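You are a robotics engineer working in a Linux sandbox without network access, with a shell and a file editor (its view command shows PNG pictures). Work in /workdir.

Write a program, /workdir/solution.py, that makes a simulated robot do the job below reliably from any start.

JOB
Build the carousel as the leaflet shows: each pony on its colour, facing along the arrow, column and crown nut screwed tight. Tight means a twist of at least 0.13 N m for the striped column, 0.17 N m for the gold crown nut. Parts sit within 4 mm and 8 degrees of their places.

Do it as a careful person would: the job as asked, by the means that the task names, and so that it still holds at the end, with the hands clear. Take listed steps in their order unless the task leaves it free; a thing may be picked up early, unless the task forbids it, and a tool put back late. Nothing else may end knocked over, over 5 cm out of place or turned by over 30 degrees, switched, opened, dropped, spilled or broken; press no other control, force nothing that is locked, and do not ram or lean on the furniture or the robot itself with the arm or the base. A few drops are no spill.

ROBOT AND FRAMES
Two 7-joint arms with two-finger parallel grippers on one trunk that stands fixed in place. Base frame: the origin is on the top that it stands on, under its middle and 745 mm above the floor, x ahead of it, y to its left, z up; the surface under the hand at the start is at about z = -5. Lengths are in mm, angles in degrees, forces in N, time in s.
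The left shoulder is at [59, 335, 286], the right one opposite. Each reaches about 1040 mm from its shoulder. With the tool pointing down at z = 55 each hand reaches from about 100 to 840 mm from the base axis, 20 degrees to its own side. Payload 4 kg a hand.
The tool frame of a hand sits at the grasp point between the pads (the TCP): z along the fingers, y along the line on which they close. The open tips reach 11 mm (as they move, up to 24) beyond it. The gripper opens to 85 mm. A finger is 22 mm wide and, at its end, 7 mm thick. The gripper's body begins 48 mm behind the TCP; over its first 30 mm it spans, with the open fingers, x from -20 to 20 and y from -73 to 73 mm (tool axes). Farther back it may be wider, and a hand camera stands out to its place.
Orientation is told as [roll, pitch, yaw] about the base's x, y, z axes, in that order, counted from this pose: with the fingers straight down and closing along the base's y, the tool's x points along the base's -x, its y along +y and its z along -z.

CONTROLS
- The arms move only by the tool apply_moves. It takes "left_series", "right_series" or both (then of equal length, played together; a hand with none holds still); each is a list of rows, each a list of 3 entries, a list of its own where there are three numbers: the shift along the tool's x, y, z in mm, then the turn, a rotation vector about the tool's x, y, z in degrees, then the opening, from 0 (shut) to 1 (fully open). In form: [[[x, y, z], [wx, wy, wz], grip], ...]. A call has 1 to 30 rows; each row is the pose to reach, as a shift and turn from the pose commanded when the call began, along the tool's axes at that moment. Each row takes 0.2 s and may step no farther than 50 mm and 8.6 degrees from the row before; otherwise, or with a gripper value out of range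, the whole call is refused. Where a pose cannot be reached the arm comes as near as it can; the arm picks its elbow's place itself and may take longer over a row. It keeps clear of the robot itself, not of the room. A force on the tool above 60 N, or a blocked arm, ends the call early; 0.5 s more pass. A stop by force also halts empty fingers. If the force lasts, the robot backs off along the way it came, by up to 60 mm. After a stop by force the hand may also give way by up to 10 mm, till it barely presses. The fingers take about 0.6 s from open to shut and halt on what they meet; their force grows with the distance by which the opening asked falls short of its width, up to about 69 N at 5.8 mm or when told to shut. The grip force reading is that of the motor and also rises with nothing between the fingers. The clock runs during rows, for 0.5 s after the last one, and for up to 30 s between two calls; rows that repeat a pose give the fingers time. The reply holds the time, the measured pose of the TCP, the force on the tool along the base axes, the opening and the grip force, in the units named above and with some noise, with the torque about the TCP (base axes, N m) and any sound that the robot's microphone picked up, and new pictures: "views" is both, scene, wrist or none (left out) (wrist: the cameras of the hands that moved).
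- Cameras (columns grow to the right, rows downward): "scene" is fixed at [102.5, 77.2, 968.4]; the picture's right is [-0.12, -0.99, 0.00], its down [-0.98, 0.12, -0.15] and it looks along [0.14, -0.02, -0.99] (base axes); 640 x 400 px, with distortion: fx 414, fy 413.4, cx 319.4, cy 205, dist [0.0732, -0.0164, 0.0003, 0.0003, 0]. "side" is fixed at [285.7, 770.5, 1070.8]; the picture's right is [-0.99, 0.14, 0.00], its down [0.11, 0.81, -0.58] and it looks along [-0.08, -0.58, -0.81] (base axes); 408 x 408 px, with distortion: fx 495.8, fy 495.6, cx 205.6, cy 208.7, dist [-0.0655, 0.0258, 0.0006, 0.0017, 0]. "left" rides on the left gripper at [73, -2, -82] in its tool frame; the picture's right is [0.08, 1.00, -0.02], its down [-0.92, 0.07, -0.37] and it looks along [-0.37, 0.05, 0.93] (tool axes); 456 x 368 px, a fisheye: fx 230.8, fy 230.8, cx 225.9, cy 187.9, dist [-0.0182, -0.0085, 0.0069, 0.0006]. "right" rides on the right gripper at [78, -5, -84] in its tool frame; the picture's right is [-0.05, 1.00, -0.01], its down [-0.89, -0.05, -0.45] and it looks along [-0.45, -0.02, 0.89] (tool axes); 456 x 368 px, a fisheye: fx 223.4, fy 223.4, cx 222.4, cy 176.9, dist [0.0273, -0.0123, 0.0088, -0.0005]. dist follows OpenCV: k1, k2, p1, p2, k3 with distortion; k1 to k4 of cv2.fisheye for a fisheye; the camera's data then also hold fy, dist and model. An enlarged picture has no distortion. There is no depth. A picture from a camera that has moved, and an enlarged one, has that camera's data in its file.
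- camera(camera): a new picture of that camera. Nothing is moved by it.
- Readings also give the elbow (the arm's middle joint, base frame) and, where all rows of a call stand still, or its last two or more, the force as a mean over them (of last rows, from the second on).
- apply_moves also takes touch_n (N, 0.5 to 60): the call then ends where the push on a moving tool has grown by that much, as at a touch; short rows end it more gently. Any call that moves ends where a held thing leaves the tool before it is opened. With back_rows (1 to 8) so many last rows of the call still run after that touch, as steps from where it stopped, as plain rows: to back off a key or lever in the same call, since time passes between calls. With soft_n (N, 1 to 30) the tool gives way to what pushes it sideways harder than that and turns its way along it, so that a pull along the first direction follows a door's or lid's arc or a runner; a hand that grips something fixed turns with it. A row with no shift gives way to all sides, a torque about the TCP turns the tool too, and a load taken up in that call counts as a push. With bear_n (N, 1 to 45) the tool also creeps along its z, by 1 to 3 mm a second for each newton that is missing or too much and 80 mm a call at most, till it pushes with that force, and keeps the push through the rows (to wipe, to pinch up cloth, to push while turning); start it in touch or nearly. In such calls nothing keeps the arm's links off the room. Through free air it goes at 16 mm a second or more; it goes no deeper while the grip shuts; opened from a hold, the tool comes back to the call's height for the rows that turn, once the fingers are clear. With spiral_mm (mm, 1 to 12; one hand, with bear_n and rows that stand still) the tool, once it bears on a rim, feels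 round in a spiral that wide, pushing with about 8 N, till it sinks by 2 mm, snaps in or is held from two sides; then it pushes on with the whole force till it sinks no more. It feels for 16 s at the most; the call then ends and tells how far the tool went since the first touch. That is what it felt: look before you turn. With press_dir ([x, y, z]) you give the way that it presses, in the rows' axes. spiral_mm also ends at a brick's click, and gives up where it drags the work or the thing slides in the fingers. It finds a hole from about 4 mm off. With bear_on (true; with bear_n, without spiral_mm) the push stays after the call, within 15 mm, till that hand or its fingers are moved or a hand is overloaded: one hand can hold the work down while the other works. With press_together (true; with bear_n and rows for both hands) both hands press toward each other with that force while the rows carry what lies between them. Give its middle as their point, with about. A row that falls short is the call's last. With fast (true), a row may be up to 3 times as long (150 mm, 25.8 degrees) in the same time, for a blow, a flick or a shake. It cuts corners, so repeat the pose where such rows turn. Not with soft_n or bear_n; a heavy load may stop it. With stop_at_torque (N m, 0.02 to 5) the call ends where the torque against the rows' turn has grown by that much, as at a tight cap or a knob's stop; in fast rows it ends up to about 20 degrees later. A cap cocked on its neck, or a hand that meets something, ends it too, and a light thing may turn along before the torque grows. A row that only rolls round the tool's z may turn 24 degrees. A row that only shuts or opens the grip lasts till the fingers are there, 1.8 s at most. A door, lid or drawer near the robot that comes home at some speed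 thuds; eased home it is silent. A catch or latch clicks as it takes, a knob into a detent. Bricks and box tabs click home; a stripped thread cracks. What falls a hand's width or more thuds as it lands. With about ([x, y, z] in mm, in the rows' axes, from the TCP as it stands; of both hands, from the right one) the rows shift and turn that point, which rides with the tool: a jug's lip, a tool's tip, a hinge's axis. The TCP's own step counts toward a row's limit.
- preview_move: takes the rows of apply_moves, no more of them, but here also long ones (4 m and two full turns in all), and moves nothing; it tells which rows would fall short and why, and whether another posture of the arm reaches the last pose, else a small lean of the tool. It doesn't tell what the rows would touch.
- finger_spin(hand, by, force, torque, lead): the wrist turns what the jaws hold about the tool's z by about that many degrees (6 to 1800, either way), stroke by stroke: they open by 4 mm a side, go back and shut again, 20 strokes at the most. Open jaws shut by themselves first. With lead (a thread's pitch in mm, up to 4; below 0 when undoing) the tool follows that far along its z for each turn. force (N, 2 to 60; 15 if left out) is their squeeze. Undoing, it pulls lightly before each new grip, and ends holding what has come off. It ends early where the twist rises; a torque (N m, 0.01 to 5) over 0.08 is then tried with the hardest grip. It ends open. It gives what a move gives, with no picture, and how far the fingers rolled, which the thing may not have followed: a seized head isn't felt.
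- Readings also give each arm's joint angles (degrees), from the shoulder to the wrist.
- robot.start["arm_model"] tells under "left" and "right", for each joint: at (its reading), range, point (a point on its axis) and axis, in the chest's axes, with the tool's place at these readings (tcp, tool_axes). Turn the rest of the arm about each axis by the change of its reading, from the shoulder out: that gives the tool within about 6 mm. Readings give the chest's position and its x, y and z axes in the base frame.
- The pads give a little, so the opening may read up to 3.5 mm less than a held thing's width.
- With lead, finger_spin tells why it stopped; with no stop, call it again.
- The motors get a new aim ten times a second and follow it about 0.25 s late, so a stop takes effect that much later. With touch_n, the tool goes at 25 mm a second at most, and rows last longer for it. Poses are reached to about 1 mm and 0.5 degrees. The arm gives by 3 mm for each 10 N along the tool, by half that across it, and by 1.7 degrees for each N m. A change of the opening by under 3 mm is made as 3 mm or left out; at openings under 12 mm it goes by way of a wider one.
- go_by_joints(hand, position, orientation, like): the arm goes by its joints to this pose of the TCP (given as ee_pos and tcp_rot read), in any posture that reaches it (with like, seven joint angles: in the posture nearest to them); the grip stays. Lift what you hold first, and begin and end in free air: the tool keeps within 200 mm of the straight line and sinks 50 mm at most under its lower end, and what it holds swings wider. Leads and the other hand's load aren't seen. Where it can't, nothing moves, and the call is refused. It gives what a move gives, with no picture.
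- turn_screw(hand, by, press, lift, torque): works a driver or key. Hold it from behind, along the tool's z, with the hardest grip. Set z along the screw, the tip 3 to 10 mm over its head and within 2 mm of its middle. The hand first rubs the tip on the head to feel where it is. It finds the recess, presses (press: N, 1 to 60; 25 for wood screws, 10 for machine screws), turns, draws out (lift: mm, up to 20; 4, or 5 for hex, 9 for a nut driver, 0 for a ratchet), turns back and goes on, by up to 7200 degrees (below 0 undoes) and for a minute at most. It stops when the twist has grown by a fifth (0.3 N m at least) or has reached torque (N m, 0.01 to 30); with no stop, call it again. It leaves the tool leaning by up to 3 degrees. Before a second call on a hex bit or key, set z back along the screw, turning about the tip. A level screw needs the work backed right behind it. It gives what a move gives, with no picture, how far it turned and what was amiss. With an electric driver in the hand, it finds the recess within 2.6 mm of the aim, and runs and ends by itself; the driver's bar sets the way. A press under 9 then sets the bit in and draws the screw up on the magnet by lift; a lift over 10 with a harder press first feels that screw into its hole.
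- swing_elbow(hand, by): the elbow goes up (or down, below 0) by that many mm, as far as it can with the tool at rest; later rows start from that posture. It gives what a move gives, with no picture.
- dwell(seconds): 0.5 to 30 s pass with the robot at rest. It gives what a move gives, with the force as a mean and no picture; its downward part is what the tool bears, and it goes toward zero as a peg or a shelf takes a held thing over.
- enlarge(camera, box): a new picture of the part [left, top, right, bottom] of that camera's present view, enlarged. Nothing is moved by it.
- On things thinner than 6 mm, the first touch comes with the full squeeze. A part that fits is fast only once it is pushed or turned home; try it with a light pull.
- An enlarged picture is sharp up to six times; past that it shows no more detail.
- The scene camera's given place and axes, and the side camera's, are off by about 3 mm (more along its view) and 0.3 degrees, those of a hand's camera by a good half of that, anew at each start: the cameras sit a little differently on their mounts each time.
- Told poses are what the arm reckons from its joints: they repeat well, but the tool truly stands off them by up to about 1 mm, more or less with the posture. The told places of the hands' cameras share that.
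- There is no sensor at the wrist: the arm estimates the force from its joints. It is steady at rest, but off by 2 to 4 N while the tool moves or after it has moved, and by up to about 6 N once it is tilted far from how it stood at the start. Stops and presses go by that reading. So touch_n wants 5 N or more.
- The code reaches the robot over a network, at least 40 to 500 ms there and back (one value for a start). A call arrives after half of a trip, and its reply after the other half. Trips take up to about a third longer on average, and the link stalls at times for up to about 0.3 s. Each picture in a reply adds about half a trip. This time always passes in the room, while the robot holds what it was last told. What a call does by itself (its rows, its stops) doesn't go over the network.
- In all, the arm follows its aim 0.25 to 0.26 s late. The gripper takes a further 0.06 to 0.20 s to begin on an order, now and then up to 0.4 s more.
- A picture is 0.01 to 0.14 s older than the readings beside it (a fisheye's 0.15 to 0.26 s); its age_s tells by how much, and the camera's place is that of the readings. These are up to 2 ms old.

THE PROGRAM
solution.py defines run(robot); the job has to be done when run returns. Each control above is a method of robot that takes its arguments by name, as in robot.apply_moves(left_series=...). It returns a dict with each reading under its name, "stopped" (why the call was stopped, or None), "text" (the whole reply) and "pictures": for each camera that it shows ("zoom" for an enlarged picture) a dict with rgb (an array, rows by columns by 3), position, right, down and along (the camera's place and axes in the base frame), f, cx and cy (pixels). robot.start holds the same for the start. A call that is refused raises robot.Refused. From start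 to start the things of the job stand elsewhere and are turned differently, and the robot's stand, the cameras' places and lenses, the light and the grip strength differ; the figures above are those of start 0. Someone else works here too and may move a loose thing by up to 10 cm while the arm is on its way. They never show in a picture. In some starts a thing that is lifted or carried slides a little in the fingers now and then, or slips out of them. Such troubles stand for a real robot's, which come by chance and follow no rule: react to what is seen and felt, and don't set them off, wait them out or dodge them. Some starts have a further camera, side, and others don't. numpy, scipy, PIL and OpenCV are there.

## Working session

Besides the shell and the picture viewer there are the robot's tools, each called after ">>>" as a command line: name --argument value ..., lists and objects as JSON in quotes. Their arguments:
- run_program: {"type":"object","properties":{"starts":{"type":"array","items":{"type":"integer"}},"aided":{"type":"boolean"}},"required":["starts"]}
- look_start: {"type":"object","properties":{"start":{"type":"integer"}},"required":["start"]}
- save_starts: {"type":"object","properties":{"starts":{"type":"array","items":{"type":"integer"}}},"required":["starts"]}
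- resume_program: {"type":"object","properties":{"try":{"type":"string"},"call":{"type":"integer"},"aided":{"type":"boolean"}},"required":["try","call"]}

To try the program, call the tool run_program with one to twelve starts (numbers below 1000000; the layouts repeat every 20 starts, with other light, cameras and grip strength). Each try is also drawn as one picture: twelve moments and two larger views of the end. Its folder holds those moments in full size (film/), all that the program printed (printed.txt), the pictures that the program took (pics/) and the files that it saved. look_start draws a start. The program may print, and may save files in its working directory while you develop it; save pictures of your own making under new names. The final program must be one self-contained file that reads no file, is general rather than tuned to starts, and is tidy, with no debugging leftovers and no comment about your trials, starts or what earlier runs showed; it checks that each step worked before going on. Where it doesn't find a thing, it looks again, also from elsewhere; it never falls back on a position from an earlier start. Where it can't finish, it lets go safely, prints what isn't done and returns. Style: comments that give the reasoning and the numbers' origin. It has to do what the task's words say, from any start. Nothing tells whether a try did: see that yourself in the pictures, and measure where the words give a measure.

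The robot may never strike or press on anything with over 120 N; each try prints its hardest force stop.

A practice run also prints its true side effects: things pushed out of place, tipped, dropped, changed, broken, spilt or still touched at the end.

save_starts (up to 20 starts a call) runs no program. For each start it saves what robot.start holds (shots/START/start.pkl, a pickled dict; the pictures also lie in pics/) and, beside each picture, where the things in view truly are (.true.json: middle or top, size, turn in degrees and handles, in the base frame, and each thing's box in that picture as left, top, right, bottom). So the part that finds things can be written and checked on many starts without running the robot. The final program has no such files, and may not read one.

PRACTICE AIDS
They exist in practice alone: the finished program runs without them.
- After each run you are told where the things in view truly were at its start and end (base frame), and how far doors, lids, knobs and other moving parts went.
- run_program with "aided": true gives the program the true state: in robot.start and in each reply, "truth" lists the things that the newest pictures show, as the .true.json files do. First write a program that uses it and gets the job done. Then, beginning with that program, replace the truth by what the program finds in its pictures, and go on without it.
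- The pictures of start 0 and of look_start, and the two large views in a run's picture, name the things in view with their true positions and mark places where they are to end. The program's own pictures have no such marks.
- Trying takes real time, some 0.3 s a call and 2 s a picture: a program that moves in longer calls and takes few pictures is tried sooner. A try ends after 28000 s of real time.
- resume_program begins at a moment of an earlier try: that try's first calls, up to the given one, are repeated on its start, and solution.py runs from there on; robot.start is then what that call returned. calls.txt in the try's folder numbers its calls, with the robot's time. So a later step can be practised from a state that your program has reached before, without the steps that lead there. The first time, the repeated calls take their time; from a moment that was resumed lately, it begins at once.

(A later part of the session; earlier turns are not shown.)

```bash
cd /workdir; cat src/a_geometry.py src/b_shapes.py src/c_vision.py
```

```text
import contextlib
import dataclasses
import functools
import itertools
import math

import cv2
import numpy as np
from scipy.spatial import ConvexHull
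from scipy.spatial.transform import Rotation

X, Y, Z = np.eye(3)


class Setback(Exception):
    """A step did not work; it may be tried again."""


class NoWay(Setback):
    """A hand cannot get there from where it is."""


# ---------------------------------------------------------------- geometry
# Poses are 4 x 4 matrices; lengths are in mm and angles in degrees.

def unit(v):
    return np.asarray(v, float) / np.linalg.norm(v, axis=-1, keepdims=True)


def frame(origin=(0, 0, 0), axes=np.eye(3)):
    pose = np.eye(4)
    pose[:3, :3], pose[:3, 3] = axes, origin
    return pose


def shift(x=0.0, y=0.0, z=0.0):
    return frame((x, y, z))


def turn(axis, degrees):
    return frame(axes=Rotation.from_rotvec(unit(axis) * degrees, degrees=True).as_matrix())


def inverse(pose):
    return frame(-pose[:3, :3].T @ pose[:3, 3], pose[:3, :3].T)


def place(pose, points):
    return np.asarray(points) @ pose[:3, :3].T + pose[:3, 3]


def turn_vector(pose):
    return Rotation.from_matrix(pose[:3, :3]).as_rotvec(degrees=True)


def apart(a, b):
    """Distance and angle between two poses."""
    step = inverse(a) @ b
    return np.linalg.norm(step[:3, 3]), np.linalg.norm(turn_vector(step))


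def between(a, b, share):
    step = inverse(a) @ b
    axes = Rotation.from_rotvec(turn_vector(step) * share, degrees=True).as_matrix()
    return a @ frame(step[:3, 3] * share, axes)


def steps(total, longest):
    """The sums of equal steps, none longer than that, which make up the total."""
    return np.linspace(0, total, 1 + max(1, math.ceil(abs(total) / longest)))[1:]


def heading(pose):
    return math.degrees(math.atan2(pose[1, 0], pose[0, 0]))


def lean(pose):
    return math.degrees(math.acos(np.clip(pose[2, 2], -1, 1)))


def wrap(degrees, period=360.0):
    return (degrees + period / 2) % period - period / 2


def upright(origin, degrees=0.0):
    return frame(origin) @ turn(Z, degrees)


POINTING_DOWN = turn(Y, 180)    # the tool's axes at roll = pitch = yaw = 0


# ------------------------------------------------------------------ shapes
# A shape is a list of convex pieces, each a colour and its corner points.

class Shape:
    def __init__(self, pieces):
        self.pieces = [(colour, np.array(corners, float)) for colour, corners in pieces]
        self.colours = np.array([colour for colour, _ in pieces] + ["nothing"])
        self.corners = np.vstack([corners for _, corners in self.pieces])
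        self.low, self.high = self.corners.min(0), self.corners.max(0)
        self.middle = (self.low + self.high) / 2
        self.radius = np.linalg.norm(self.corners - self.middle, axis=1).max()
        self.slack = max(1.6, self.radius / 30)    # how far off a rough match may be
        planes, edges, self.owners = [], [], []
        for number, (_, corners) in enumerate(self.pieces):
            hull = ConvexHull(corners)
            planes.append(np.unique(hull.equations.round(6), axis=0))
            normals = hull.equations[:, :3]
            for face, k in itertools.product(range(len(normals)), range(3)):
                other = hull.neighbors[face, k]
                if face < other and normals[face] @ normals[other] < 0.99999:
                    edges.append([*corners[np.delete(hull.simplices[face], k)], normals[face], normals[other]])
                    self.owners.append(number)
        self.edges, self.owners = np.array(edges), np.array(self.owners)
        self.planes = np.vstack(planes).astype(np.float32)
        self.firsts = np.cumsum([0] + [len(p) for p in planes[:-1]])

    def skin(self):
        """Points a few millimetres apart along all edges."""
        spacing = max(3, self.radius / 50)
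        points = np.vstack([np.linspace(a, b, 2 + int(np.linalg.norm(b - a) / spacing)) for a, b, _, _ in self.edges])
        return points[np.unique(np.round(points / spacing), axis=0, return_index=True)[1]]

    def hit(self, eye, points):
        """The piece (-1: none) that each ray from the eye meets first, and at what share of the way to its point."""
        slope = (points - eye).astype(np.float32) @ self.planes[:, :3].T + np.float32(1e-9)
        share = -(self.planes @ np.r_[eye, 1].astype(np.float32)) / slope
        enters = np.maximum.reduceat(np.where(slope < 0, share, 0), self.firsts, axis=1)
        leaves = np.minimum.reduceat(np.where(slope > 0, share, np.inf), self.firsts, axis=1)
        enters[(enters >= leaves) | (enters <= 0)] = np.inf
        return np.where(np.isfinite(enters.min(1)), enters.argmin(1), -1), enters.min(1)

    def gap(self, points, enough):
        """About how far the nearest of the points lies outside the shape, but no more than enough."""
        points = points[((points > self.low - enough) & (points < self.high + enough)).all(1)]
        heights = points.astype(np.float32) @ self.planes[:, :3].T + self.planes[:, 3]
        return np.maximum.reduceat(heights, self.firsts, axis=1).min(initial=enough)

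    def outline(self, eye, spacing, finest):
        """Points on the borders of colour that the eye sees, with their outward normals and inner colours."""
        a, b, n1, n2 = self.edges.transpose(1, 0, 2)
        rim = np.flatnonzero(np.sum((eye - a) * n1, 1) * np.sum((eye - a) * n2, 1) < 0)
        ends = np.r_[0, np.cumsum(np.linalg.norm(np.cross(b - a, unit(a - eye))[rim], axis=1))]
        share, index = np.modf(np.interp(np.arange(spacing / 2, ends[-1], spacing), ends, np.arange(len(ends))))
        index = rim[index.astype(int)]
        points = a[index] + share[:, None] * (b - a)[index]
        normals = unit(np.cross((b - a)[index], points - eye))
        normals *= np.sign(np.sum(normals * (n1 + n2)[index], 1))[:, None]
        deeper, inner, outer = (self.hit(eye, points + side * normals)[0] for side in (-finest, -0.3, 0.3))
        colours = self.colours[inner]
        seen = (inner == self.owners[index]) & (colours == self.colours[deeper]) & (colours != self.colours[outer])
        return points[seen], normals[seen], colours[seen]


def block(xs, ys, zs):
    return list(itertools.product(xs, ys, zs))


def lathe(profile, angles=range(0, 360, 15)):
    """A profile of (radius, z) swept about z."""
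    return [(r * math.cos(a), r * math.sin(a), z) for r, z in profile for a in np.radians(angles)]


def plate(outline, half):
    """An outline of (x, z) with a half thickness along y."""
    return [(x, y, z) for x, z in outline for y in (-half, half)]


def tip_reach(opening):
    """How far the fingertips lie beyond the TCP: they swing on 57.5 mm links, from 11 mm open to 24 mm shut."""
    return math.sqrt(57.5**2 - (opening / 2 - 5.7)**2) - 33


@functools.lru_cache(maxsize=None)
def gripper_shape(opening, first=0, last=None):
    """The hand in its tool frame, or a run of its pieces: two pads, two fingers, links, body and camera."""
    y, z = opening / 2, tip_reach(opening)
    finger = [(11, [(y, z), (y + 7.5, z), (y + 7.5, z - 37.5), (y, z - 37.5)]),
              (8, [(y + 7, z - 5), (y + 13, z - 11), (y + 16, z - 38), (y + 7, z - 38)]),
              (14, [(y + 14, z - 34), (y + 32, z - 47), (60 + y / 3, -55 - y / 2), (60 + y / 4, -94), (25, -94)]),
              (20, [(y + 1, z - 39), (y + 14, z - 39), (y + 15, z - 48), (20, -84), (6, -78)])]
    pieces = [[(x, side * v, w) for v, w in outline for x in (-half, half)]
              for half, outline in finger for side in (-1, 1)]
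    pieces += [block((-31, 31), (-22, 22), [-63]) + block((-32, 32), (-43, 43), (-78, -105)),
               lathe([(39, -100), (46, -145), (46, -330)], range(0, 360, 30)),
               block((-54, -34), (-22, 22), (-122, -86)),
               block((0, 80), (-48, 48), (-168, -142)),
               block((30, 100), (-22, 22), (-125, -86))]
    return Shape([("black", piece) for piece in pieces[first:last]])


def pads_shape():
    """The fully open pads in detail, with their rounded tips."""
    tip = [(side * (6.2 + 4.7 * math.cos(a)), 6.2 + 4.7 * math.sin(a))
           for side in (-1, 1) for a in np.radians([0, 30, 60, 90])]
    pad = np.array(plate(tip + [(-10.9, -26.5), (10.9, -26.5)], 3.3))
    return Shape([("black", pad + side * 45.5 * Y) for side in (-1, 1)])


# The kit's parts at their nominal size (platform 160 mm across, column 130 mm
# high), as measured in enlarged pictures. Each has its origin under its axis.

DECK = 22.0    # height of the platform's deck, in which its origin lies
PONY_COLOURS = ("teal", "purple", "pink", "yellow")    # in the leaflet's order
SOCKETS = {colour: turn(Z, angle) @ shift(x=53) @ turn(Z, 90)    # x runs along the arrow
           for colour, angle in zip(PONY_COLOURS, (0, 90, 270, 180))}


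def platform_shape():
    around = range(0, 360, 6)
    arrow = [(x, y, z) for x, y in [(-20, -12), (-20, 12), (12, -12), (12, 12), (30, 0)] for z in (0, 0.1)]
    pieces = [("red", lathe([(80.1, -19.5), (80.1, -2.5)], around)),
              ("wood", lathe([(80, -2.5), (80, -0.6), (79.4, 0)], around)),
              ("gold", lathe([(5, 0), (5, 6.7), (3.4, 11.3)]))]
    for colour, socket in SOCKETS.items():
        pieces += [(colour, place(socket, arrow)), ("black", place(socket, block((-4.2, 4.2), (-4.2, 4.2), (0.1, 0.2))))]
    return Shape(pieces)


def column_shape():
    bands = itertools.pairwise([13, 21.2, 26.2, 35.4, 40.4, 49.5, 54.5, 63.7, 68.7, 74.2])
    return Shape([("gold", lathe([(15, 0), (15, 8), (12, 13)])),
                  *[(colour, lathe([(radius, low), (radius, high)]))
                    for (colour, radius), (low, high) in zip(itertools.cycle([("cream", 12), ("brick", 12.2)]), bands)],
                  ("gold", lathe([(12, 74.2), (15, 81.5), (14, 82.7)])),
                  ("gold", lathe([(4.7, 82.7), (4.7, 126.5), (3.4, 130)]))])


def pony_shape(colour):
    coat = [[(-18.7, 59.1), (-16.2, 61.6), (9, 61.6), (16.6, 52.9), (16.7, 49.2), (11.4, 45.6), (-11.1, 45.6),
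             (-18.9, 48.4)],
            [(-18.9, 48.4), (-23.7, 33.7), (-19.2, 32.2), (-11.1, 45.6)],
            [(11.4, 45.6), (20.8, 32.9), (24.6, 35.2), (16.7, 49.2)],
            [(9, 61.6), (12.2, 74), (19.6, 67.2), (16.6, 52.9)],
            [(12.2, 74), (17.7, 77.9), (30.3, 68.8), (27.7, 64), (19.6, 67.2)]]
    hair = [[(4.3, 61.8), (7.9, 75.3), (13.5, 81.6), (15.9, 78.8), (8.1, 61.3)],
            [(-18.5, 59.9), (-24.8, 60.5), (-29, 49.4), (-27.7, 48.3), (-21.2, 53.4)]]
    return Shape([("gold", block((-4, 4), (-4, 4), (0, 20.2))),
                  ("gold", lathe([(2.5, 20.2), (2.5, 96), (1.7, 97)], range(0, 360, 30))),
                  ("gold", plate([(-8.3, 52.6), (2.4, 52.6), (3.5, 61.9), (-9.7, 61.9)], 6)),
                  *[(colour, plate(outline, 5.4)) for outline in coat],
                  *[("white", plate(outline, 2.7)) for outline in hair]])


def canopy_shape():
    sectors = [(colour, lathe([(0, 0), (79.5, 0), (79.5, 10.2), (15.8, 29), (0, 29)], np.linspace(a, a + 30, 5)))
               for colour, a in zip(itertools.cycle(("white", "red")), range(0, 360, 30))]
    return Shape(sectors + [("red", lathe([(15.8, 29), (15.8, 44.8)])), ("black", lathe([(5.3, 44.8), (5.3, 44.9)]))])


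def nut_shape():
    return Shape([("gold", lathe([(12.6, 0), (13.7, 2.6), (13.7, 14.9), (10, 23.2), (4.5, 32)])),
                  ("black", lathe([(3.2, 32), (3.2, 32.1)])), ("black", lathe([(5.2, -0.1), (5.2, 0)]))])


def pennant_shape():
    knob = [(6 * math.sin(a), 53 + 6 * math.cos(a)) for a in np.radians(range(0, 181, 30))]
    return Shape([("white", lathe([(2.6, 0), (3, 1), (3, 48)], range(0, 360, 30))), ("blue", lathe(knob, range(0, 360, 30))),
                  ("blue", plate([(2.5, 29.5), (2.5, 47.1), (29.8, 38.8)], 1.1))])


PONY_STANDS = [shift(x, y) for x in (-270, -170) for y in (-75, 10)]


def board_shape():
    """The board's green top, in which its origin lies, with its rim, the stands and the column's dowel."""
    return Shape([("wood", block((-330, 330), (-140, 140), (-5.6, -0.1))),
                  ("green", block((-325, 325), (-135, 135), (-0.1, 0))),
                  *[("wood", place(stand, block((-17, 17), (-17, 17), (0, 13.5)))) for stand in PONY_STANDS],
                  ("wood", place(shift(-220, 90), block((-15, 15), (-15, 15), (0, 13.5)))),
                  ("wood", place(shift(150, -85), lathe([(4, 0), (4, 13.5)], range(0, 360, 45))))])


@functools.lru_cache(maxsize=None)
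def surroundings_shape(wary):
    """In the board's frame: the table, the leaning leaflet, and the table's ends, where other things stand.

    Where there is no other way, the ends are left out and a finger may brush the leaflet, which stands loose.
    """
    edge = 175 if wary else 190
    pieces = [block((-700, 700), (-600, 500), (-60, -5.7)),
              block((-520, 520), (edge, 400), [-5]) + block((-520, 520), (edge + 120, 400), [275]),
              block((-700, -430), (-150, 400), (0, 215)), block((410, 700), (-400, 400), (0, 215)),
              block((365, 410), (-90, 150), (-5, 25))]
    return Shape([("wood", piece) for piece in pieces[:None if wary else 2]])


def trunk_shape():
    """In the base frame: the camera mast with its foot, and the arms' bases, with the berth that the robot keeps."""
    around = range(0, 360, 30)
    pieces = [lathe([(53, -15), (53, 70)], around), block((-110, 78), (-30, 30), (60, 135)),
              lathe([(18, 135), (60, 900)], around),
              *[np.add(lathe([(63, -15), (63, 350)], around), (59, side * 335, 0)) for side in (-1, 1)]]
    return Shape([("black", piece) for piece in pieces])


# ------------------------------------------------------------------ vision

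class Thing:
    """A shape at a pose; size holds its scale factors along its own axes."""

    def __init__(self, name, shape, pose=None, size=(1.0, 1.0, 1.0)):
        self.name, self.shape, self.pose, self.size = name, shape, pose, np.asarray(size)

    def at(self, pose):
        return Thing(self.name, self.shape, pose, self.size)

    def to_base(self, points):
        return place(self.pose, points * self.size)

    def to_own(self, points):
        return place(inverse(self.pose), points) / self.size

    def bear(self, pose):
        """A pose that is given in the shape's own frame, in the base frame."""
        return self.pose @ frame(pose[:3, 3] * self.size, pose[:3, :3])

    @property
    def middle(self):
        return self.to_base(self.shape.middle)

    def surround(self, margin):
        """Points that frame the thing with a margin."""
        corners = self.to_base(self.shape.corners)
        return np.vstack([corners + margin * way for way in (X, -X, Y, -Y)])

    def clearance(self, others, enough):
        """About how far the thing is from the nearest of the others, but no more than enough."""
        gap = enough
        for other in others:
            if gap > 0 and np.linalg.norm(other.middle - self.middle) < 1.1 * (self.shape.radius + other.shape.radius) + gap:
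                for a, b in ((self, other), (other, self)):
                    gap = min(gap, a.shape.gap(a.to_own(b.to_base(b.shape.skin)), max(gap, 0)))
        return gap

    def meets(self, eye, points):
        """At what share of its way to each point a ray from the eye meets the thing (inf: never)."""
        return self.shape.hit(self.to_own(eye), self.to_own(points))[1]

    def hides(self, eye, points):
        return self.meets(eye, points) < 0.995

    def outline(self, view, spacing, others=()):
        """The shape's outline in the base frame, as far as the view shows it."""
        points, normals, colours = self.shape.outline(self.to_own(view.eye), spacing, 3 * view.grain(self.middle))
        points, normals = self.to_base(points), unit(normals / self.size) @ self.pose[:3, :3].T
        seen = view.shows(points)
        for other in [*view.hands, *others]:
            if seen.any():
                seen[seen] = ~other.hides(view.eye, points[seen])
        return points[seen], normals[seen], colours[seen], len(points)


def camera_pose(picture):
    return frame(picture["position"], np.c_[picture["right"], picture["down"], picture["along"]])


class View:
    """An enlarged picture, which is a plain pinhole picture."""

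    def __init__(self, picture, offset=(0, 0, 0), hands=()):
        self.rgb = cv2.GaussianBlur(picture["rgb"].astype(np.float32), (0, 0), 0.8)
        self.pose = frame(offset) @ camera_pose(picture)
        self.eye = self.pose[:3, 3]
        self.focal, self.centre = picture["f"], np.array([picture["cx"], picture["cy"]])
        self.hands = hands

    def pixels(self, points):
        local = place(inverse(self.pose), points)
        return self.centre + self.focal * local[..., :2] / np.maximum(local[..., 2:], 1)

    def shows(self, points):
        pixels = self.pixels(points)
        return ((pixels > 3) & (pixels < np.array(self.rgb.shape[1::-1]) - 4)).all(-1)

    def colour_at(self, points):
        return cv2.remap(self.rgb, self.pixels(points).astype(np.float32), None, cv2.INTER_LINEAR,
                         borderMode=cv2.BORDER_REPLICATE)

    def on_plane(self, pixels, height):
        """Where the rays through these pixels reach that height."""
        rays = np.c_[(pixels - self.centre) / self.focal, np.ones(len(pixels))] @ self.pose[:3, :3].T
        return self.eye + rays * (height - self.eye[2]) / np.minimum(rays[:, 2:], -0.01)

    def grain(self, point):
        """The size of a pixel at this point."""
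        return place(inverse(self.pose), point)[2] / self.focal


# Each colour as log(red / green) and log(blue / green), which shading leaves
# alone, counted from white under the room's warm light.
WHITE = (0.05, -0.12)
HUES = {"blue": (-0.38, 0.45), "brick": (0.5, -0.17), "cream": (0.09, -0.11), "gold": (0.2, -0.66),
        "green": (-0.17, -0.17), "pink": (0.38, 0.15), "purple": (0.24, 0.42), "red": (0.75, 0.05),
        "teal": (-0.58, -0.05), "white": (0.02, -0.03), "wood": (0.11, -0.21), "yellow": (0.16, -0.75)}


def likeness(rgb, colour):
    """How much each pixel looks like the colour, from 0 to 1. Cameras differ most in how strong a hue comes out."""
    if colour == "black":
        return 1 / (1 + (rgb.mean(-1) / 100)**4)
    r, g, b = np.moveaxis(np.log(rgb + 10), -1, 0)
    red, blue = r - g - WHITE[0], b - g - WHITE[1]
    usual = math.hypot(*HUES[colour])
    along = (red * HUES[colour][0] + blue * HUES[colour][1]) / usual
    across = (red * HUES[colour][1] - blue * HUES[colour][0]) / usual
    nearest = np.clip(along, 0.8 * usual, 2.5 * usual)
    return 1 / (1 + (((along - nearest)**2 + across**2) / (0.16 + 0.15 * nearest)**2)**2)


def edge_evidence(inner, outer, deeper, colours):
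    """Evidence, from 0 to 1, of a border between two pixels with the row's colour inside it.

    A change of hue counts more than one of brightness, which a shadow makes too.
    """
    r, g, b = np.moveaxis((inner - outer) / (inner + outer + 24), -1, 0)
    contrast = 4 * (r * r + g * g + b * b) - 11 / 9 * (r + g + b)**2
    alike = np.zeros(contrast.shape)
    for colour in set(colours):
        alike[colours == colour] = likeness(deeper[colours == colour], colour)
    return contrast / (contrast + 0.06**2) * (0.1 + 0.9 * alike)


def edges_across(view, points, normals, colours, reach):
    """Offsets along the normals, and for each point and offset the evidence (0 to 1) that its border lies there."""
    step = max(view.grain(points.mean(0)), reach / 25)
    count = math.ceil(reach / step) + 3
    offsets = step * np.arange(-count, count + 1)
    rgb = view.colour_at(points[:, None] + offsets[:, None] * normals[:, None])
    change = np.linalg.norm(rgb[:, 1:-3] - rgb[:, 3:-1], axis=-1)
    before, here, after = change[:, :-2], change[:, 1:-1], change[:, 2:]
    peak = (here > before) & (here >= after)
    exact = offsets[3:-3] + step * peak * (after - before) / np.maximum(2 * (2 * here - before - after), 1e-6)
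    return exact, peak * edge_evidence(rgb[:, 1:-5], rgb[:, 5:-1], rgb[:, :-6], colours)


def fit(thing, views, spread, others=(), about=None, reach=6.0, size_spread=(0, 0)):
    """Moves a thing till its outline lies on the views' edges. Returns it, and the share of the outline that does.

    spread tells how far the pose may be off: three shifts and three turns, in the frame about.
    """
    if about is None:
        about = frame(thing.middle)
    spread = np.r_[spread[:3], np.radians(spread[3:]), size_spread]
    first, state, match = thing, np.zeros(8), 0.0
    for blur in np.geomspace(reach / 2, 0.3, 7):
        rows, whole = [], 0
        for view in views:
            points, normals, colours, count = thing.outline(view, 1.5, others)
            whole += max(len(points), min(0.4 * count, 120))
            if len(points):
                lever, normal = place(inverse(about), points), normals @ about[:3, :3]
                grow = thing.to_own(points) * (normals @ thing.pose[:3, :3])
                slopes = np.c_[normal, np.cross(lever, normal), grow[:, :2].sum(1), grow[:, 2]] * spread
                width = max(blur, 0.7 * view.grain(points.mean(0)))
                rows.append((slopes, width, *edges_across(view, points, normals, colours, 3 * width + 1)))
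        step = np.zeros(8)
        for _ in range(8):
            stiffness, pull, match = np.eye(8), -state.copy(), 0.0
            for slopes, width, offsets, evidence in rows:
                near = evidence * np.exp(-0.5 * ((offsets - (slopes @ step)[:, None]) / width)**2)
                weights, aims = near.max(1), offsets[np.arange(len(near)), near.argmax(1)]
                match += weights.sum() / whole
                weighted = slopes.T * weights / (4 * width**2)
                stiffness, pull = stiffness + weighted @ slopes, pull + weighted @ aims
            step = np.linalg.solve(stiffness, pull)
        state += step
        change = state * spread
        move = frame(change[:3], Rotation.from_rotvec(change[3:6]).as_matrix())
        thing = Thing(first.name, first.shape, about @ move @ inverse(about) @ first.pose, first.size + change[[6, 6, 7]])
    return thing, match


def grid(step, *counts):
    """Shifts on a grid, so many steps to either side along each axis."""
    return step * np.array(list(itertools.product(*[range(-n, n + 1) for n in counts])), float)


def rough_match(view, outline, shifts, slack):
    """For each shift, the share of an outline that comes within slack of an edge."""
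    points, normals, colours, count = outline
    if not len(points):
        return np.zeros(len(shifts))
    inner, outer = (view.colour_at((points + side * normals)[:, None] + shifts) for side in (-slack, slack))
    return edge_evidence(inner, outer, inner, colours).sum(0) / max(len(points), 0.6 * count)


def align(guesses, views, shifts, others=(), count=1):
    """The guesses that suit the views best, each moved by the best of the shifts."""
    tried = []
    for guess in guesses:
        slack = guess.shape.slack
        spacing = slack * (2 if len(guesses) == 1 else 3)
        match = sum(rough_match(view, guess.outline(view, spacing, others), shifts, slack) for view in views)
        tried.append((match.max(), guess.at(frame(shifts[match.argmax()]) @ guess.pose)))
    return [guess for _, guess in sorted(tried, key=lambda entry: -entry[0])[:count]]


def best_fit(guesses, *arguments, lead=0.05, **options):
    """The fit from the first guess, which is the likeliest, unless another is clearly better."""
    fits = [fit(guess, *arguments, **options) for guess in guesses]
    return max(fits, key=lambda entry: entry[1] + lead * (entry is fits[0]))


def colour_spots(view, colour, radius):
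    """Pixels around which edges of this colour run in several directions, with their strengths.

    Straight borders and wood grain, which run one way only, do not count.
    """
    logs = np.log(view.rgb + 10)
    dx, dy = (cv2.Sobel(logs, -1, *order, scale=0.25) for order in ((1, 0), (0, 1)))
    tensor = np.stack([np.sum(a * b, -1) for a, b in ((dx, dx), (dy, dy), (dx, dy))])
    tensor *= cv2.dilate(likeness(view.rgb, colour), np.ones((3, 3))) / (tensor[0] + tensor[1] + 0.15**2)
    blur = 0.7 * radius / view.grain(view.on_plane(np.array([view.rgb.shape[1::-1]]) / 2, 0)[0])
    xx, yy, xy = (cv2.GaussianBlur(layer, (0, 0), blur) for layer in tensor)
    strength = xx + yy - np.hypot(xx - yy, 2 * xy)
    rows, columns = np.nonzero((strength == cv2.dilate(strength, np.ones((9, 9)))) & (strength > 0.003))
    return np.c_[columns, rows], strength[rows, columns]


def has_colour(thing, view, colour, rivals):
    """Whether a thing's pieces of this colour look no more like one of the rival colours."""
    corners = np.array([corners.mean(0) for name, corners in thing.shape.pieces if name == colour])
    rgb = view.colour_at(thing.to_base(corners)[:, None] + grid(1.5, 1, 1, 1))
    return max(rivals, key=lambda rival: likeness(rgb, rival).sum() * (1.3 if rival == colour else 1)) == colour


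def match_at(thing, view, pixel, colour, rests, others=(), size_spread=(0, 0)):
    """Tries a thing in each of its resting poses with its piece of that colour at the pixel. Returns the best fit."""
    anchor = np.vstack([corners for name, corners in thing.shape.pieces if name == colour]).mean(0)
    slack, guesses = thing.shape.slack, []
    for rest in rests:
        mark = thing.at(rest).to_base(anchor)
        guesses.append(thing.at(frame(view.on_plane(pixel[None], mark[2])[0] - mark) @ rest))
    guesses = align(guesses, [view], grid(1.4 * slack, 5, 5, 0), count=4)
    return best_fit(guesses, [view], [4, 4, 4, 4, 4, 6], others, None, 4 * slack, size_spread)
```

```bash
cd /workdir; cat src/d_arm.py src/e_kit.py
```

```text
# -------------------------------------------------------------------- arms

OPEN = 85.0      # the gripper's full opening
TOUCH = 7.0      # N; the force reading wanders by up to 4 N in motion


class Chain:
    """An arm's kinematics: a ball joint at the shoulder, a hinge at the elbow and a ball joint at the wrist."""

    def __init__(self, start, side):
        model = start["arm_model"][side]
        link = frame(start["chest position"], np.array(start["chest axes"]).T)
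        self.points, self.axes = [], []    # with all joints at zero, where the arm points straight up
        for point, axis, angle in zip(np.array(model["point"]), model["axis"], model["at"]):
            self.points.append(place(link, point))
            self.axes.append(unit(link[:3, :3] @ axis))
            link = link @ frame(point) @ turn(axis, -angle) @ frame(-point)
        self.tool = link @ frame(model["tcp"], Rotation.from_matrix(np.array(model["tool_axes"]).T).as_matrix())
        self.low, self.high = np.array(model["range"]).T
        self.low[3] = 20    # a stretched arm could not lift what it has taken
        self.signs = np.sign(np.sum(self.axes, axis=1))
        self.shoulder = np.r_[self.points[0][:2], self.points[1][2]]
        self.upper, self.fore, self.hand = np.diff([p[2] for p in self.points[1::2]] + [self.tool[2, 3]])

    def forward(self, joints):
        link = np.eye(4)
        for point, axis, angle in zip(self.points, self.axes, joints):
            link = link @ frame(point) @ turn(axis, angle) @ frame(-point)
        return link @ self.tool

    def posture(self, pose):
        """Joint angles for a tool pose, elbow up, and a strain that grows near the joints' limits (inf: no way)."""
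        reach = place(pose, -self.hand * Z) - self.shoulder
        span = np.linalg.norm(reach)
        cosine = (span**2 - self.upper**2 - self.fore**2) / (2 * self.upper * self.fore)
        if abs(cosine) >= 1:
            return None, math.inf
        bend, ahead = math.acos(cosine), reach / span
        foot = (span**2 + self.upper**2 - self.fore**2) / (2 * span)
        swing = np.arange(-40.0, 41.0, 10.0)    # of the elbow about the line from shoulder to wrist
        out = Rotation.from_rotvec(np.outer(swing, ahead), degrees=True).apply(unit(Z - ahead[2] * ahead))
        along = (foot * ahead + math.sqrt(self.upper**2 - foot**2) * out) / self.upper
        hinge = np.cross(out, ahead)
        shoulder = np.stack([np.cross(hinge, along), hinge, along], -1)
        forearm = shoulder @ Rotation.from_rotvec(bend * Y).as_matrix()
        wrist = forearm.transpose(0, 2, 1) @ pose[:3, :3] @ self.tool[:3, :3].T

        def zyz(m, sign):
            return np.c_[np.arctan2(sign * m[:, 1, 2], sign * m[:, 0, 2]), sign * np.arccos(m[:, 2, 2].clip(-1, 1)),
                         np.arctan2(sign * m[:, 2, 1], -sign * m[:, 2, 0])]

        joints = self.signs * np.degrees(np.c_[zyz(shoulder, np.where(shoulder[:, 2, 0] < 0, 1, -1)),
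                                               np.full(len(swing), bend), zyz(wrist, 1)])
        # Room to the limits, in units of what the short moves around a pose may use up.
        room = np.minimum((joints - self.low) / [15, 10, 15, 10, 15, 6, 12], (self.high - joints) / [15, 10, 15, 2, 15, 5, 12])
        elbow = self.shoulder + self.upper * along
        links = np.concatenate([np.linspace(end, elbow, 9) for end in (self.shoulder, self.shoulder + reach)])
        for post, berth in (((0, 0), 75), (self.shoulder[:2] * (1, -1), 105)):    # the mast, and the other arm when parked
            room = np.c_[room, (np.linalg.norm(links[..., :2] - post, axis=2).min(0) - berth) / 15]
        strain = np.where(room.min(1) > 1, np.maximum(0, 3 - room).sum(1) + np.abs(swing) / 10, math.inf)
        return joints[strain.argmin()], strain.min()


def enlarge(robot, camera, lens, pose, points):
    """An enlarged picture of the points, by a camera with this lens at this pose; None if they are out of view."""
    local = place(inverse(pose), points)
    across = np.hypot(local[:, 0], local[:, 1]) + 1e-9
    angle = np.arctan2(across, local[:, 2]).clip(0, 1.4)
    radius = angle if lens.get("model") == "fisheye" else np.tan(angle)
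    radius = radius * (1 + lens["dist"][0] * radius**2) if "dist" in lens else radius
    pixels = [lens["cx"], lens["cy"]] + lens["f"] * local[:, :2] * (radius / across)[:, None]
    limit = np.array(lens["rgb"].shape[1::-1])
    middle, half = (pixels.max(0) + pixels.min(0)) / 2, np.maximum(np.ptp(pixels, axis=0), limit[0] / 7) / 2
    low, high = np.clip([middle - half, middle + half], 0, limit).round().astype(int)
    if min(high - low) < 25:
        return None
    return robot.enlarge(camera=camera, box=[*low.tolist(), *high.tolist()])["pictures"]["zoom"]


class Arm:
    def __init__(self, robot, side):
        self.robot, self.side = robot, side
        self.chain = Chain(robot.start, side)
        self.twists = []    # all readings of the torque about the vertical
        self.read(robot.start)
        self.opening = OPEN
        self.lens = robot.start["pictures"][side]
        self.mount = inverse(self.pose) @ camera_pose(self.lens)
        self.mount_error, self.mount_match = np.zeros(3), 0.0
        self.load = None    # the thing in the fingers, with its pose in the tool frame

    def read(self, reply):
        axes = Rotation.from_euler("xyz", reply[f"{self.side}_tcp_rot"], degrees=True).as_matrix()
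        self.pose = frame(reply[f"{self.side}_ee_pos"], axes) @ POINTING_DOWN
        self.width = reply[f"{self.side}_grip_width"]
        self.joints = np.array(reply[f"{self.side}_joint angles"])
        self.force = np.array(reply[f"{self.side}_wrist_force"])
        self.twists.append(reply[f"{self.side}_ft_torque"][2])

    def command(self, control, **arguments):
        try:
            reply = control(**arguments)
        except self.robot.Refused as refusal:
            raise NoWay(str(refusal)) from refusal
        width = self.width
        self.read(reply)
        if self.load and not self.grips():
            raise Setback(f"the {self.load.name} slipped out of the fingers")
        if self.load and self.width < width - 4:    # it may hang lower by the length of the column's spindle
            self.load.pose = frame(-45 * self.pose[2, :3]) @ self.load.pose
            raise Setback(f"the {self.load.name} slid in the fingers")
        return reply

    def grips(self):
        return self.width > self.opening + 1.2

    def hand(self, pose=None, opening=None):
        return Thing("hand", gripper_shape(round(self.width if opening is None else opening)),
                     self.pose if pose is None else pose)

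    def play(self, poses, **options):
        """Moves through the poses; returns why it was stopped, if it was."""
        moves = [inverse(self.pose) @ pose for pose in poses]
        rows = [[move[:3, 3].tolist(), turn_vector(move).tolist(), self.opening / OPEN] for move in moves]
        reply = self.command(self.robot.apply_moves, **{f"{self.side}_series": rows}, **options)
        if not reply["stopped"] and "out of reach" in reply["text"] and max(apart(self.pose, poses[-1])) > 4:
            raise NoWay(f"the {self.side} hand fell short")
        return reply["stopped"]

    def slide(self, goal, stride=25.0, **options):
        """Moves in a straight line, by at most stride mm a row."""
        far, angle = apart(self.pose, goal)
        count = min(30, max(1, math.ceil(far / stride), math.ceil(angle / 8)))
        return self.play([between(self.pose, goal, (k + 1) / count) for k in range(count)], **options)

    def settle(self, goal):
        """Comes down to a pose in steps, each of which takes up the lag that the joints' friction has left."""
        return any(self.slide(shift(z=rise) @ goal, 5, touch_n=TOUCH) for rise in (3, 1.5, 0))

    def swing(self, goal, joints):
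        """Goes by the joints; in halves where the robot finds no way in one piece."""
        middle = (self.joints + joints) / 2
        halfway = self.chain.forward(middle)
        stray = halfway[:3, 3] - (self.pose[:3, 3] + goal[:3, 3]) / 2
        short = np.abs(joints - middle).max() < 10
        if short or np.linalg.norm(stray) < 150 and stray[2] > -35:    # one call may stray 200 mm, and sink 50
            angles = Rotation.from_matrix((goal @ POINTING_DOWN)[:3, :3]).as_euler("xyz", degrees=True)
            try:
                return self.command(self.robot.go_by_joints, hand=self.side, position=goal[:3, 3].tolist(),
                                    orientation=angles.tolist(), like=joints.tolist())["stopped"]
            except NoWay:
                if short:
                    raise
        return self.swing(halfway, middle) or self.swing(goal, joints)

    def set_fingers(self, opening):
        if opening != self.opening:
            self.opening = opening
            self.play([self.pose])

    def relax(self):
        """Takes a push off the work, so that the tool does not sink when the fingers open (it gives 0.3 mm a N)."""
        for _ in range(3):
            if self.force[2] > 3:
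                self.play([shift(z=0.3 * self.force[2]) @ self.pose])

    def look(self, points):
        """A view of these points. The pause lets the arm come to rest, as a picture is up to 0.26 s old."""
        self.command(self.robot.dwell, seconds=0.5)
        picture = enlarge(self.robot, self.side, self.lens, self.pose @ self.mount, points)
        if picture is None:
            raise Setback(f"the {self.side} camera does not see the place")
        return View(picture, self.pose[:3, :3] @ self.mount_error, [self.hand()])

    def calibrate(self):
        """Finds how far the camera sits off its told place, from where it sees the open fingertips."""
        pads = Thing("pads", pads_shape(), self.pose)
        views = [self.look(place(self.pose, block((-16, 16), (side * 36, side * 55), (-18, 16)))) for side in (-1, 1)]
        for view in views:
            view.hands = [Thing("links", gripper_shape(OPEN, 2), self.pose)]
        seen, match = best_fit(align([pads], views, grid(1, 4, 4, 4)), views, [2, 2, 2, 0, 0, 0], reach=4)
        if match > max(self.mount_match, 0.55):
            self.mount_error, self.mount_match = self.mount_error - (inverse(pads.pose) @ seen.pose)[:3, 3], match


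# --------------------------------------------------------------------- kit

@dataclasses.dataclass
class Grip:
    """The fingers close across a part's axis."""
    height: float          # of the point on the axis that is held
    width: float           # of the part there
    bite: float            # how far the fingertips reach beyond that point
    gape: float = 16.0     # how much wider than the part they open
    aside: float = 0.0     # how far the point lies off the pads' middle
    over: float = 0.0      # how far the hand stays off the axis, so that the tips clear the floor
    tilts: tuple = (0, 15, -15, 30, -30)
    swivels: tuple = (0,)  # turns about the vertical, for a part that lies
    ahead: float = 0.0     # how far the point lies off the axis, along the part's x

    @property
    def point(self):
        return np.array([self.ahead, 0, self.height])

    def tool_pose(self, size, azimuth=0.0, tilt=0.0, spin=0.0):
        """The tool in the part's frame. With no tilt it comes from the part's top; it tilts towards the azimuth."""
        return (frame(self.point * size) @ turn(Z, azimuth) @ shift(x=self.over) @ turn(Y, tilt) @ POINTING_DOWN
                @ shift(-self.aside, 0, self.bite - tip_reach(self.width)) @ turn(Z, spin))


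@dataclasses.dataclass
class Seat:
    """A place where a part can be put."""
    base: str              # the thing that bears it
    pose: np.ndarray       # of the part, in that thing's frame
    depth: float = 0.0     # how far the part sinks after it has met the mouth; 0 on a plain floor
    sweep: float = 0.0     # the turn that the hand is to make with it there
    toll: float = 0.0      # what else speaks against it

    def turned(self, degrees):
        return dataclasses.replace(self, pose=upright(self.pose[:3, 3], degrees) @ frame(axes=self.pose[:3, :3]))


@dataclasses.dataclass
class Kind:
    shape: Shape
    colour: str                   # by which it is sought
    patch: float                  # radius of the patch of that colour
    period: float = 360.0         # it looks the same after this turn about its axis; 0 if it is round
    tilts: tuple = ()             # in which it can lie
    top_grip: Grip = None         # when it stands
    side_grips: tuple = ()        # when it lies
    rough_grips: tuple = ()       # good enough to fetch it from a cramped place


FROM_TOP, FROM_FOOT = (35, 45, 55, 62, 70, 80, 90), (90, 105, 120, 135)
IN_SIGHT = FROM_TOP[1:]    # at 35 degrees the hand's camera would see a thin part end on, and not how it hangs
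ALL_ROUND = range(30, 360, 30)


def corner_grip(height, width, tilts, swivels=(0,)):
    """For a thin part on the floor: the pads' lowest corner, rounded by 4.7 mm, takes it."""
    return Grip(height, width, 4.7, 7, 6.2 if tilts in (FROM_TOP, IN_SIGHT) else -6.2, 1.5, tilts, swivels)


# A lying pony can be fetched by its foot, from tail to chest, from hoof to head and from hoof to rump.
PONY_FETCHES = (corner_grip(4, 8, FROM_FOOT), corner_grip(15, 8, FROM_TOP + FROM_FOOT),
                *[Grip(height, width, 3.5, 9, tilts=(90, 70, 110), swivels=(swivel,), ahead=ahead)
                  for ahead, height, width, swivel in ((-4, 52, 51, 0), (21, 57, 49, 90), (-18, 47, 30, 90))])
KINDS = {"board": Kind(board_shape(), "green", 300),
         "platform": Kind(platform_shape(), "teal", 22),
         "canopy": Kind(canopy_shape(), "red", 60, 60, (), Grip(37, 31.6, 6)),
         "column": Kind(column_shape(), "gold", 18, 0, (90,), Grip(81.5, 30, 12),
                        (Grip(55, 24, 7, 12, tilts=FROM_TOP + FROM_FOOT),),
                        (Grip(12, 30, 7, 7, tilts=FROM_FOOT), Grip(30, 24, 7, 7, tilts=FROM_FOOT),
                         Grip(98, 9.4, 7, 7, tilts=FROM_TOP), Grip(120, 9.4, 7, 7, tilts=FROM_TOP))),
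         **{f"{colour} pony": Kind(pony_shape(colour), colour, 25, 360, (90, -90), Grip(89, 5, 6, 10),
                                   (corner_grip(90, 5, IN_SIGHT),), PONY_FETCHES)
            for colour in PONY_COLOURS},
         "nut": Kind(nut_shape(), "gold", 16, 0, (90, 115), Grip(11, 27, 5),
                     (Grip(11, 27, 6, 12, tilts=FROM_TOP + FROM_FOOT),),
                     (Grip(14, 28, 6, 22, tilts=FROM_TOP + FROM_FOOT, swivels=ALL_ROUND),)),
         "pennant": Kind(pennant_shape(), "blue", 15, 360, (87, -87), Grip(53, 12, 5),
                         (corner_grip(22, 6, IN_SIGHT), corner_grip(53, 12, IN_SIGHT)),
                         (corner_grip(4, 6, FROM_TOP), corner_grip(9, 6, FROM_FOOT), corner_grip(53, 12, FROM_TOP, ALL_ROUND),
                          corner_grip(29.5, 59, (70, 90), (90, 270))))}
PARTS = [name for name in KINDS if name != "board"]


def askew(name, pose):
    """The least turn about its axis by which a part in this pose looks turned."""
    return wrap(heading(pose), KINDS[name].period) if KINDS[name].period else 0


STROKE = -240.0    # one stroke of screwing, clockwise from above; the wrist rolls 350 degrees in all
THREAD = 7.4       # how far column and nut still have to go when they rest on their thread's start
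PITCH = 2.4        # of both threads
TIGHT = {"column": 0.13, "nut": 0.17}    # N m, as the job asks
SEATS = {"column": Seat("platform", shift(z=THREAD), 3.5, STROKE),    # in the leaflet's order
         **{f"{colour} pony": Seat("platform", socket @ shift(z=-17), 17) for colour, socket in SOCKETS.items()},
         "canopy": Seat("column", shift(z=75.6), 47.3),
         "nut": Seat("canopy", shift(z=44.3 + THREAD), 3.5, STROKE),
         "pennant": Seat("nut", shift(z=16.8), 15.2)}
```

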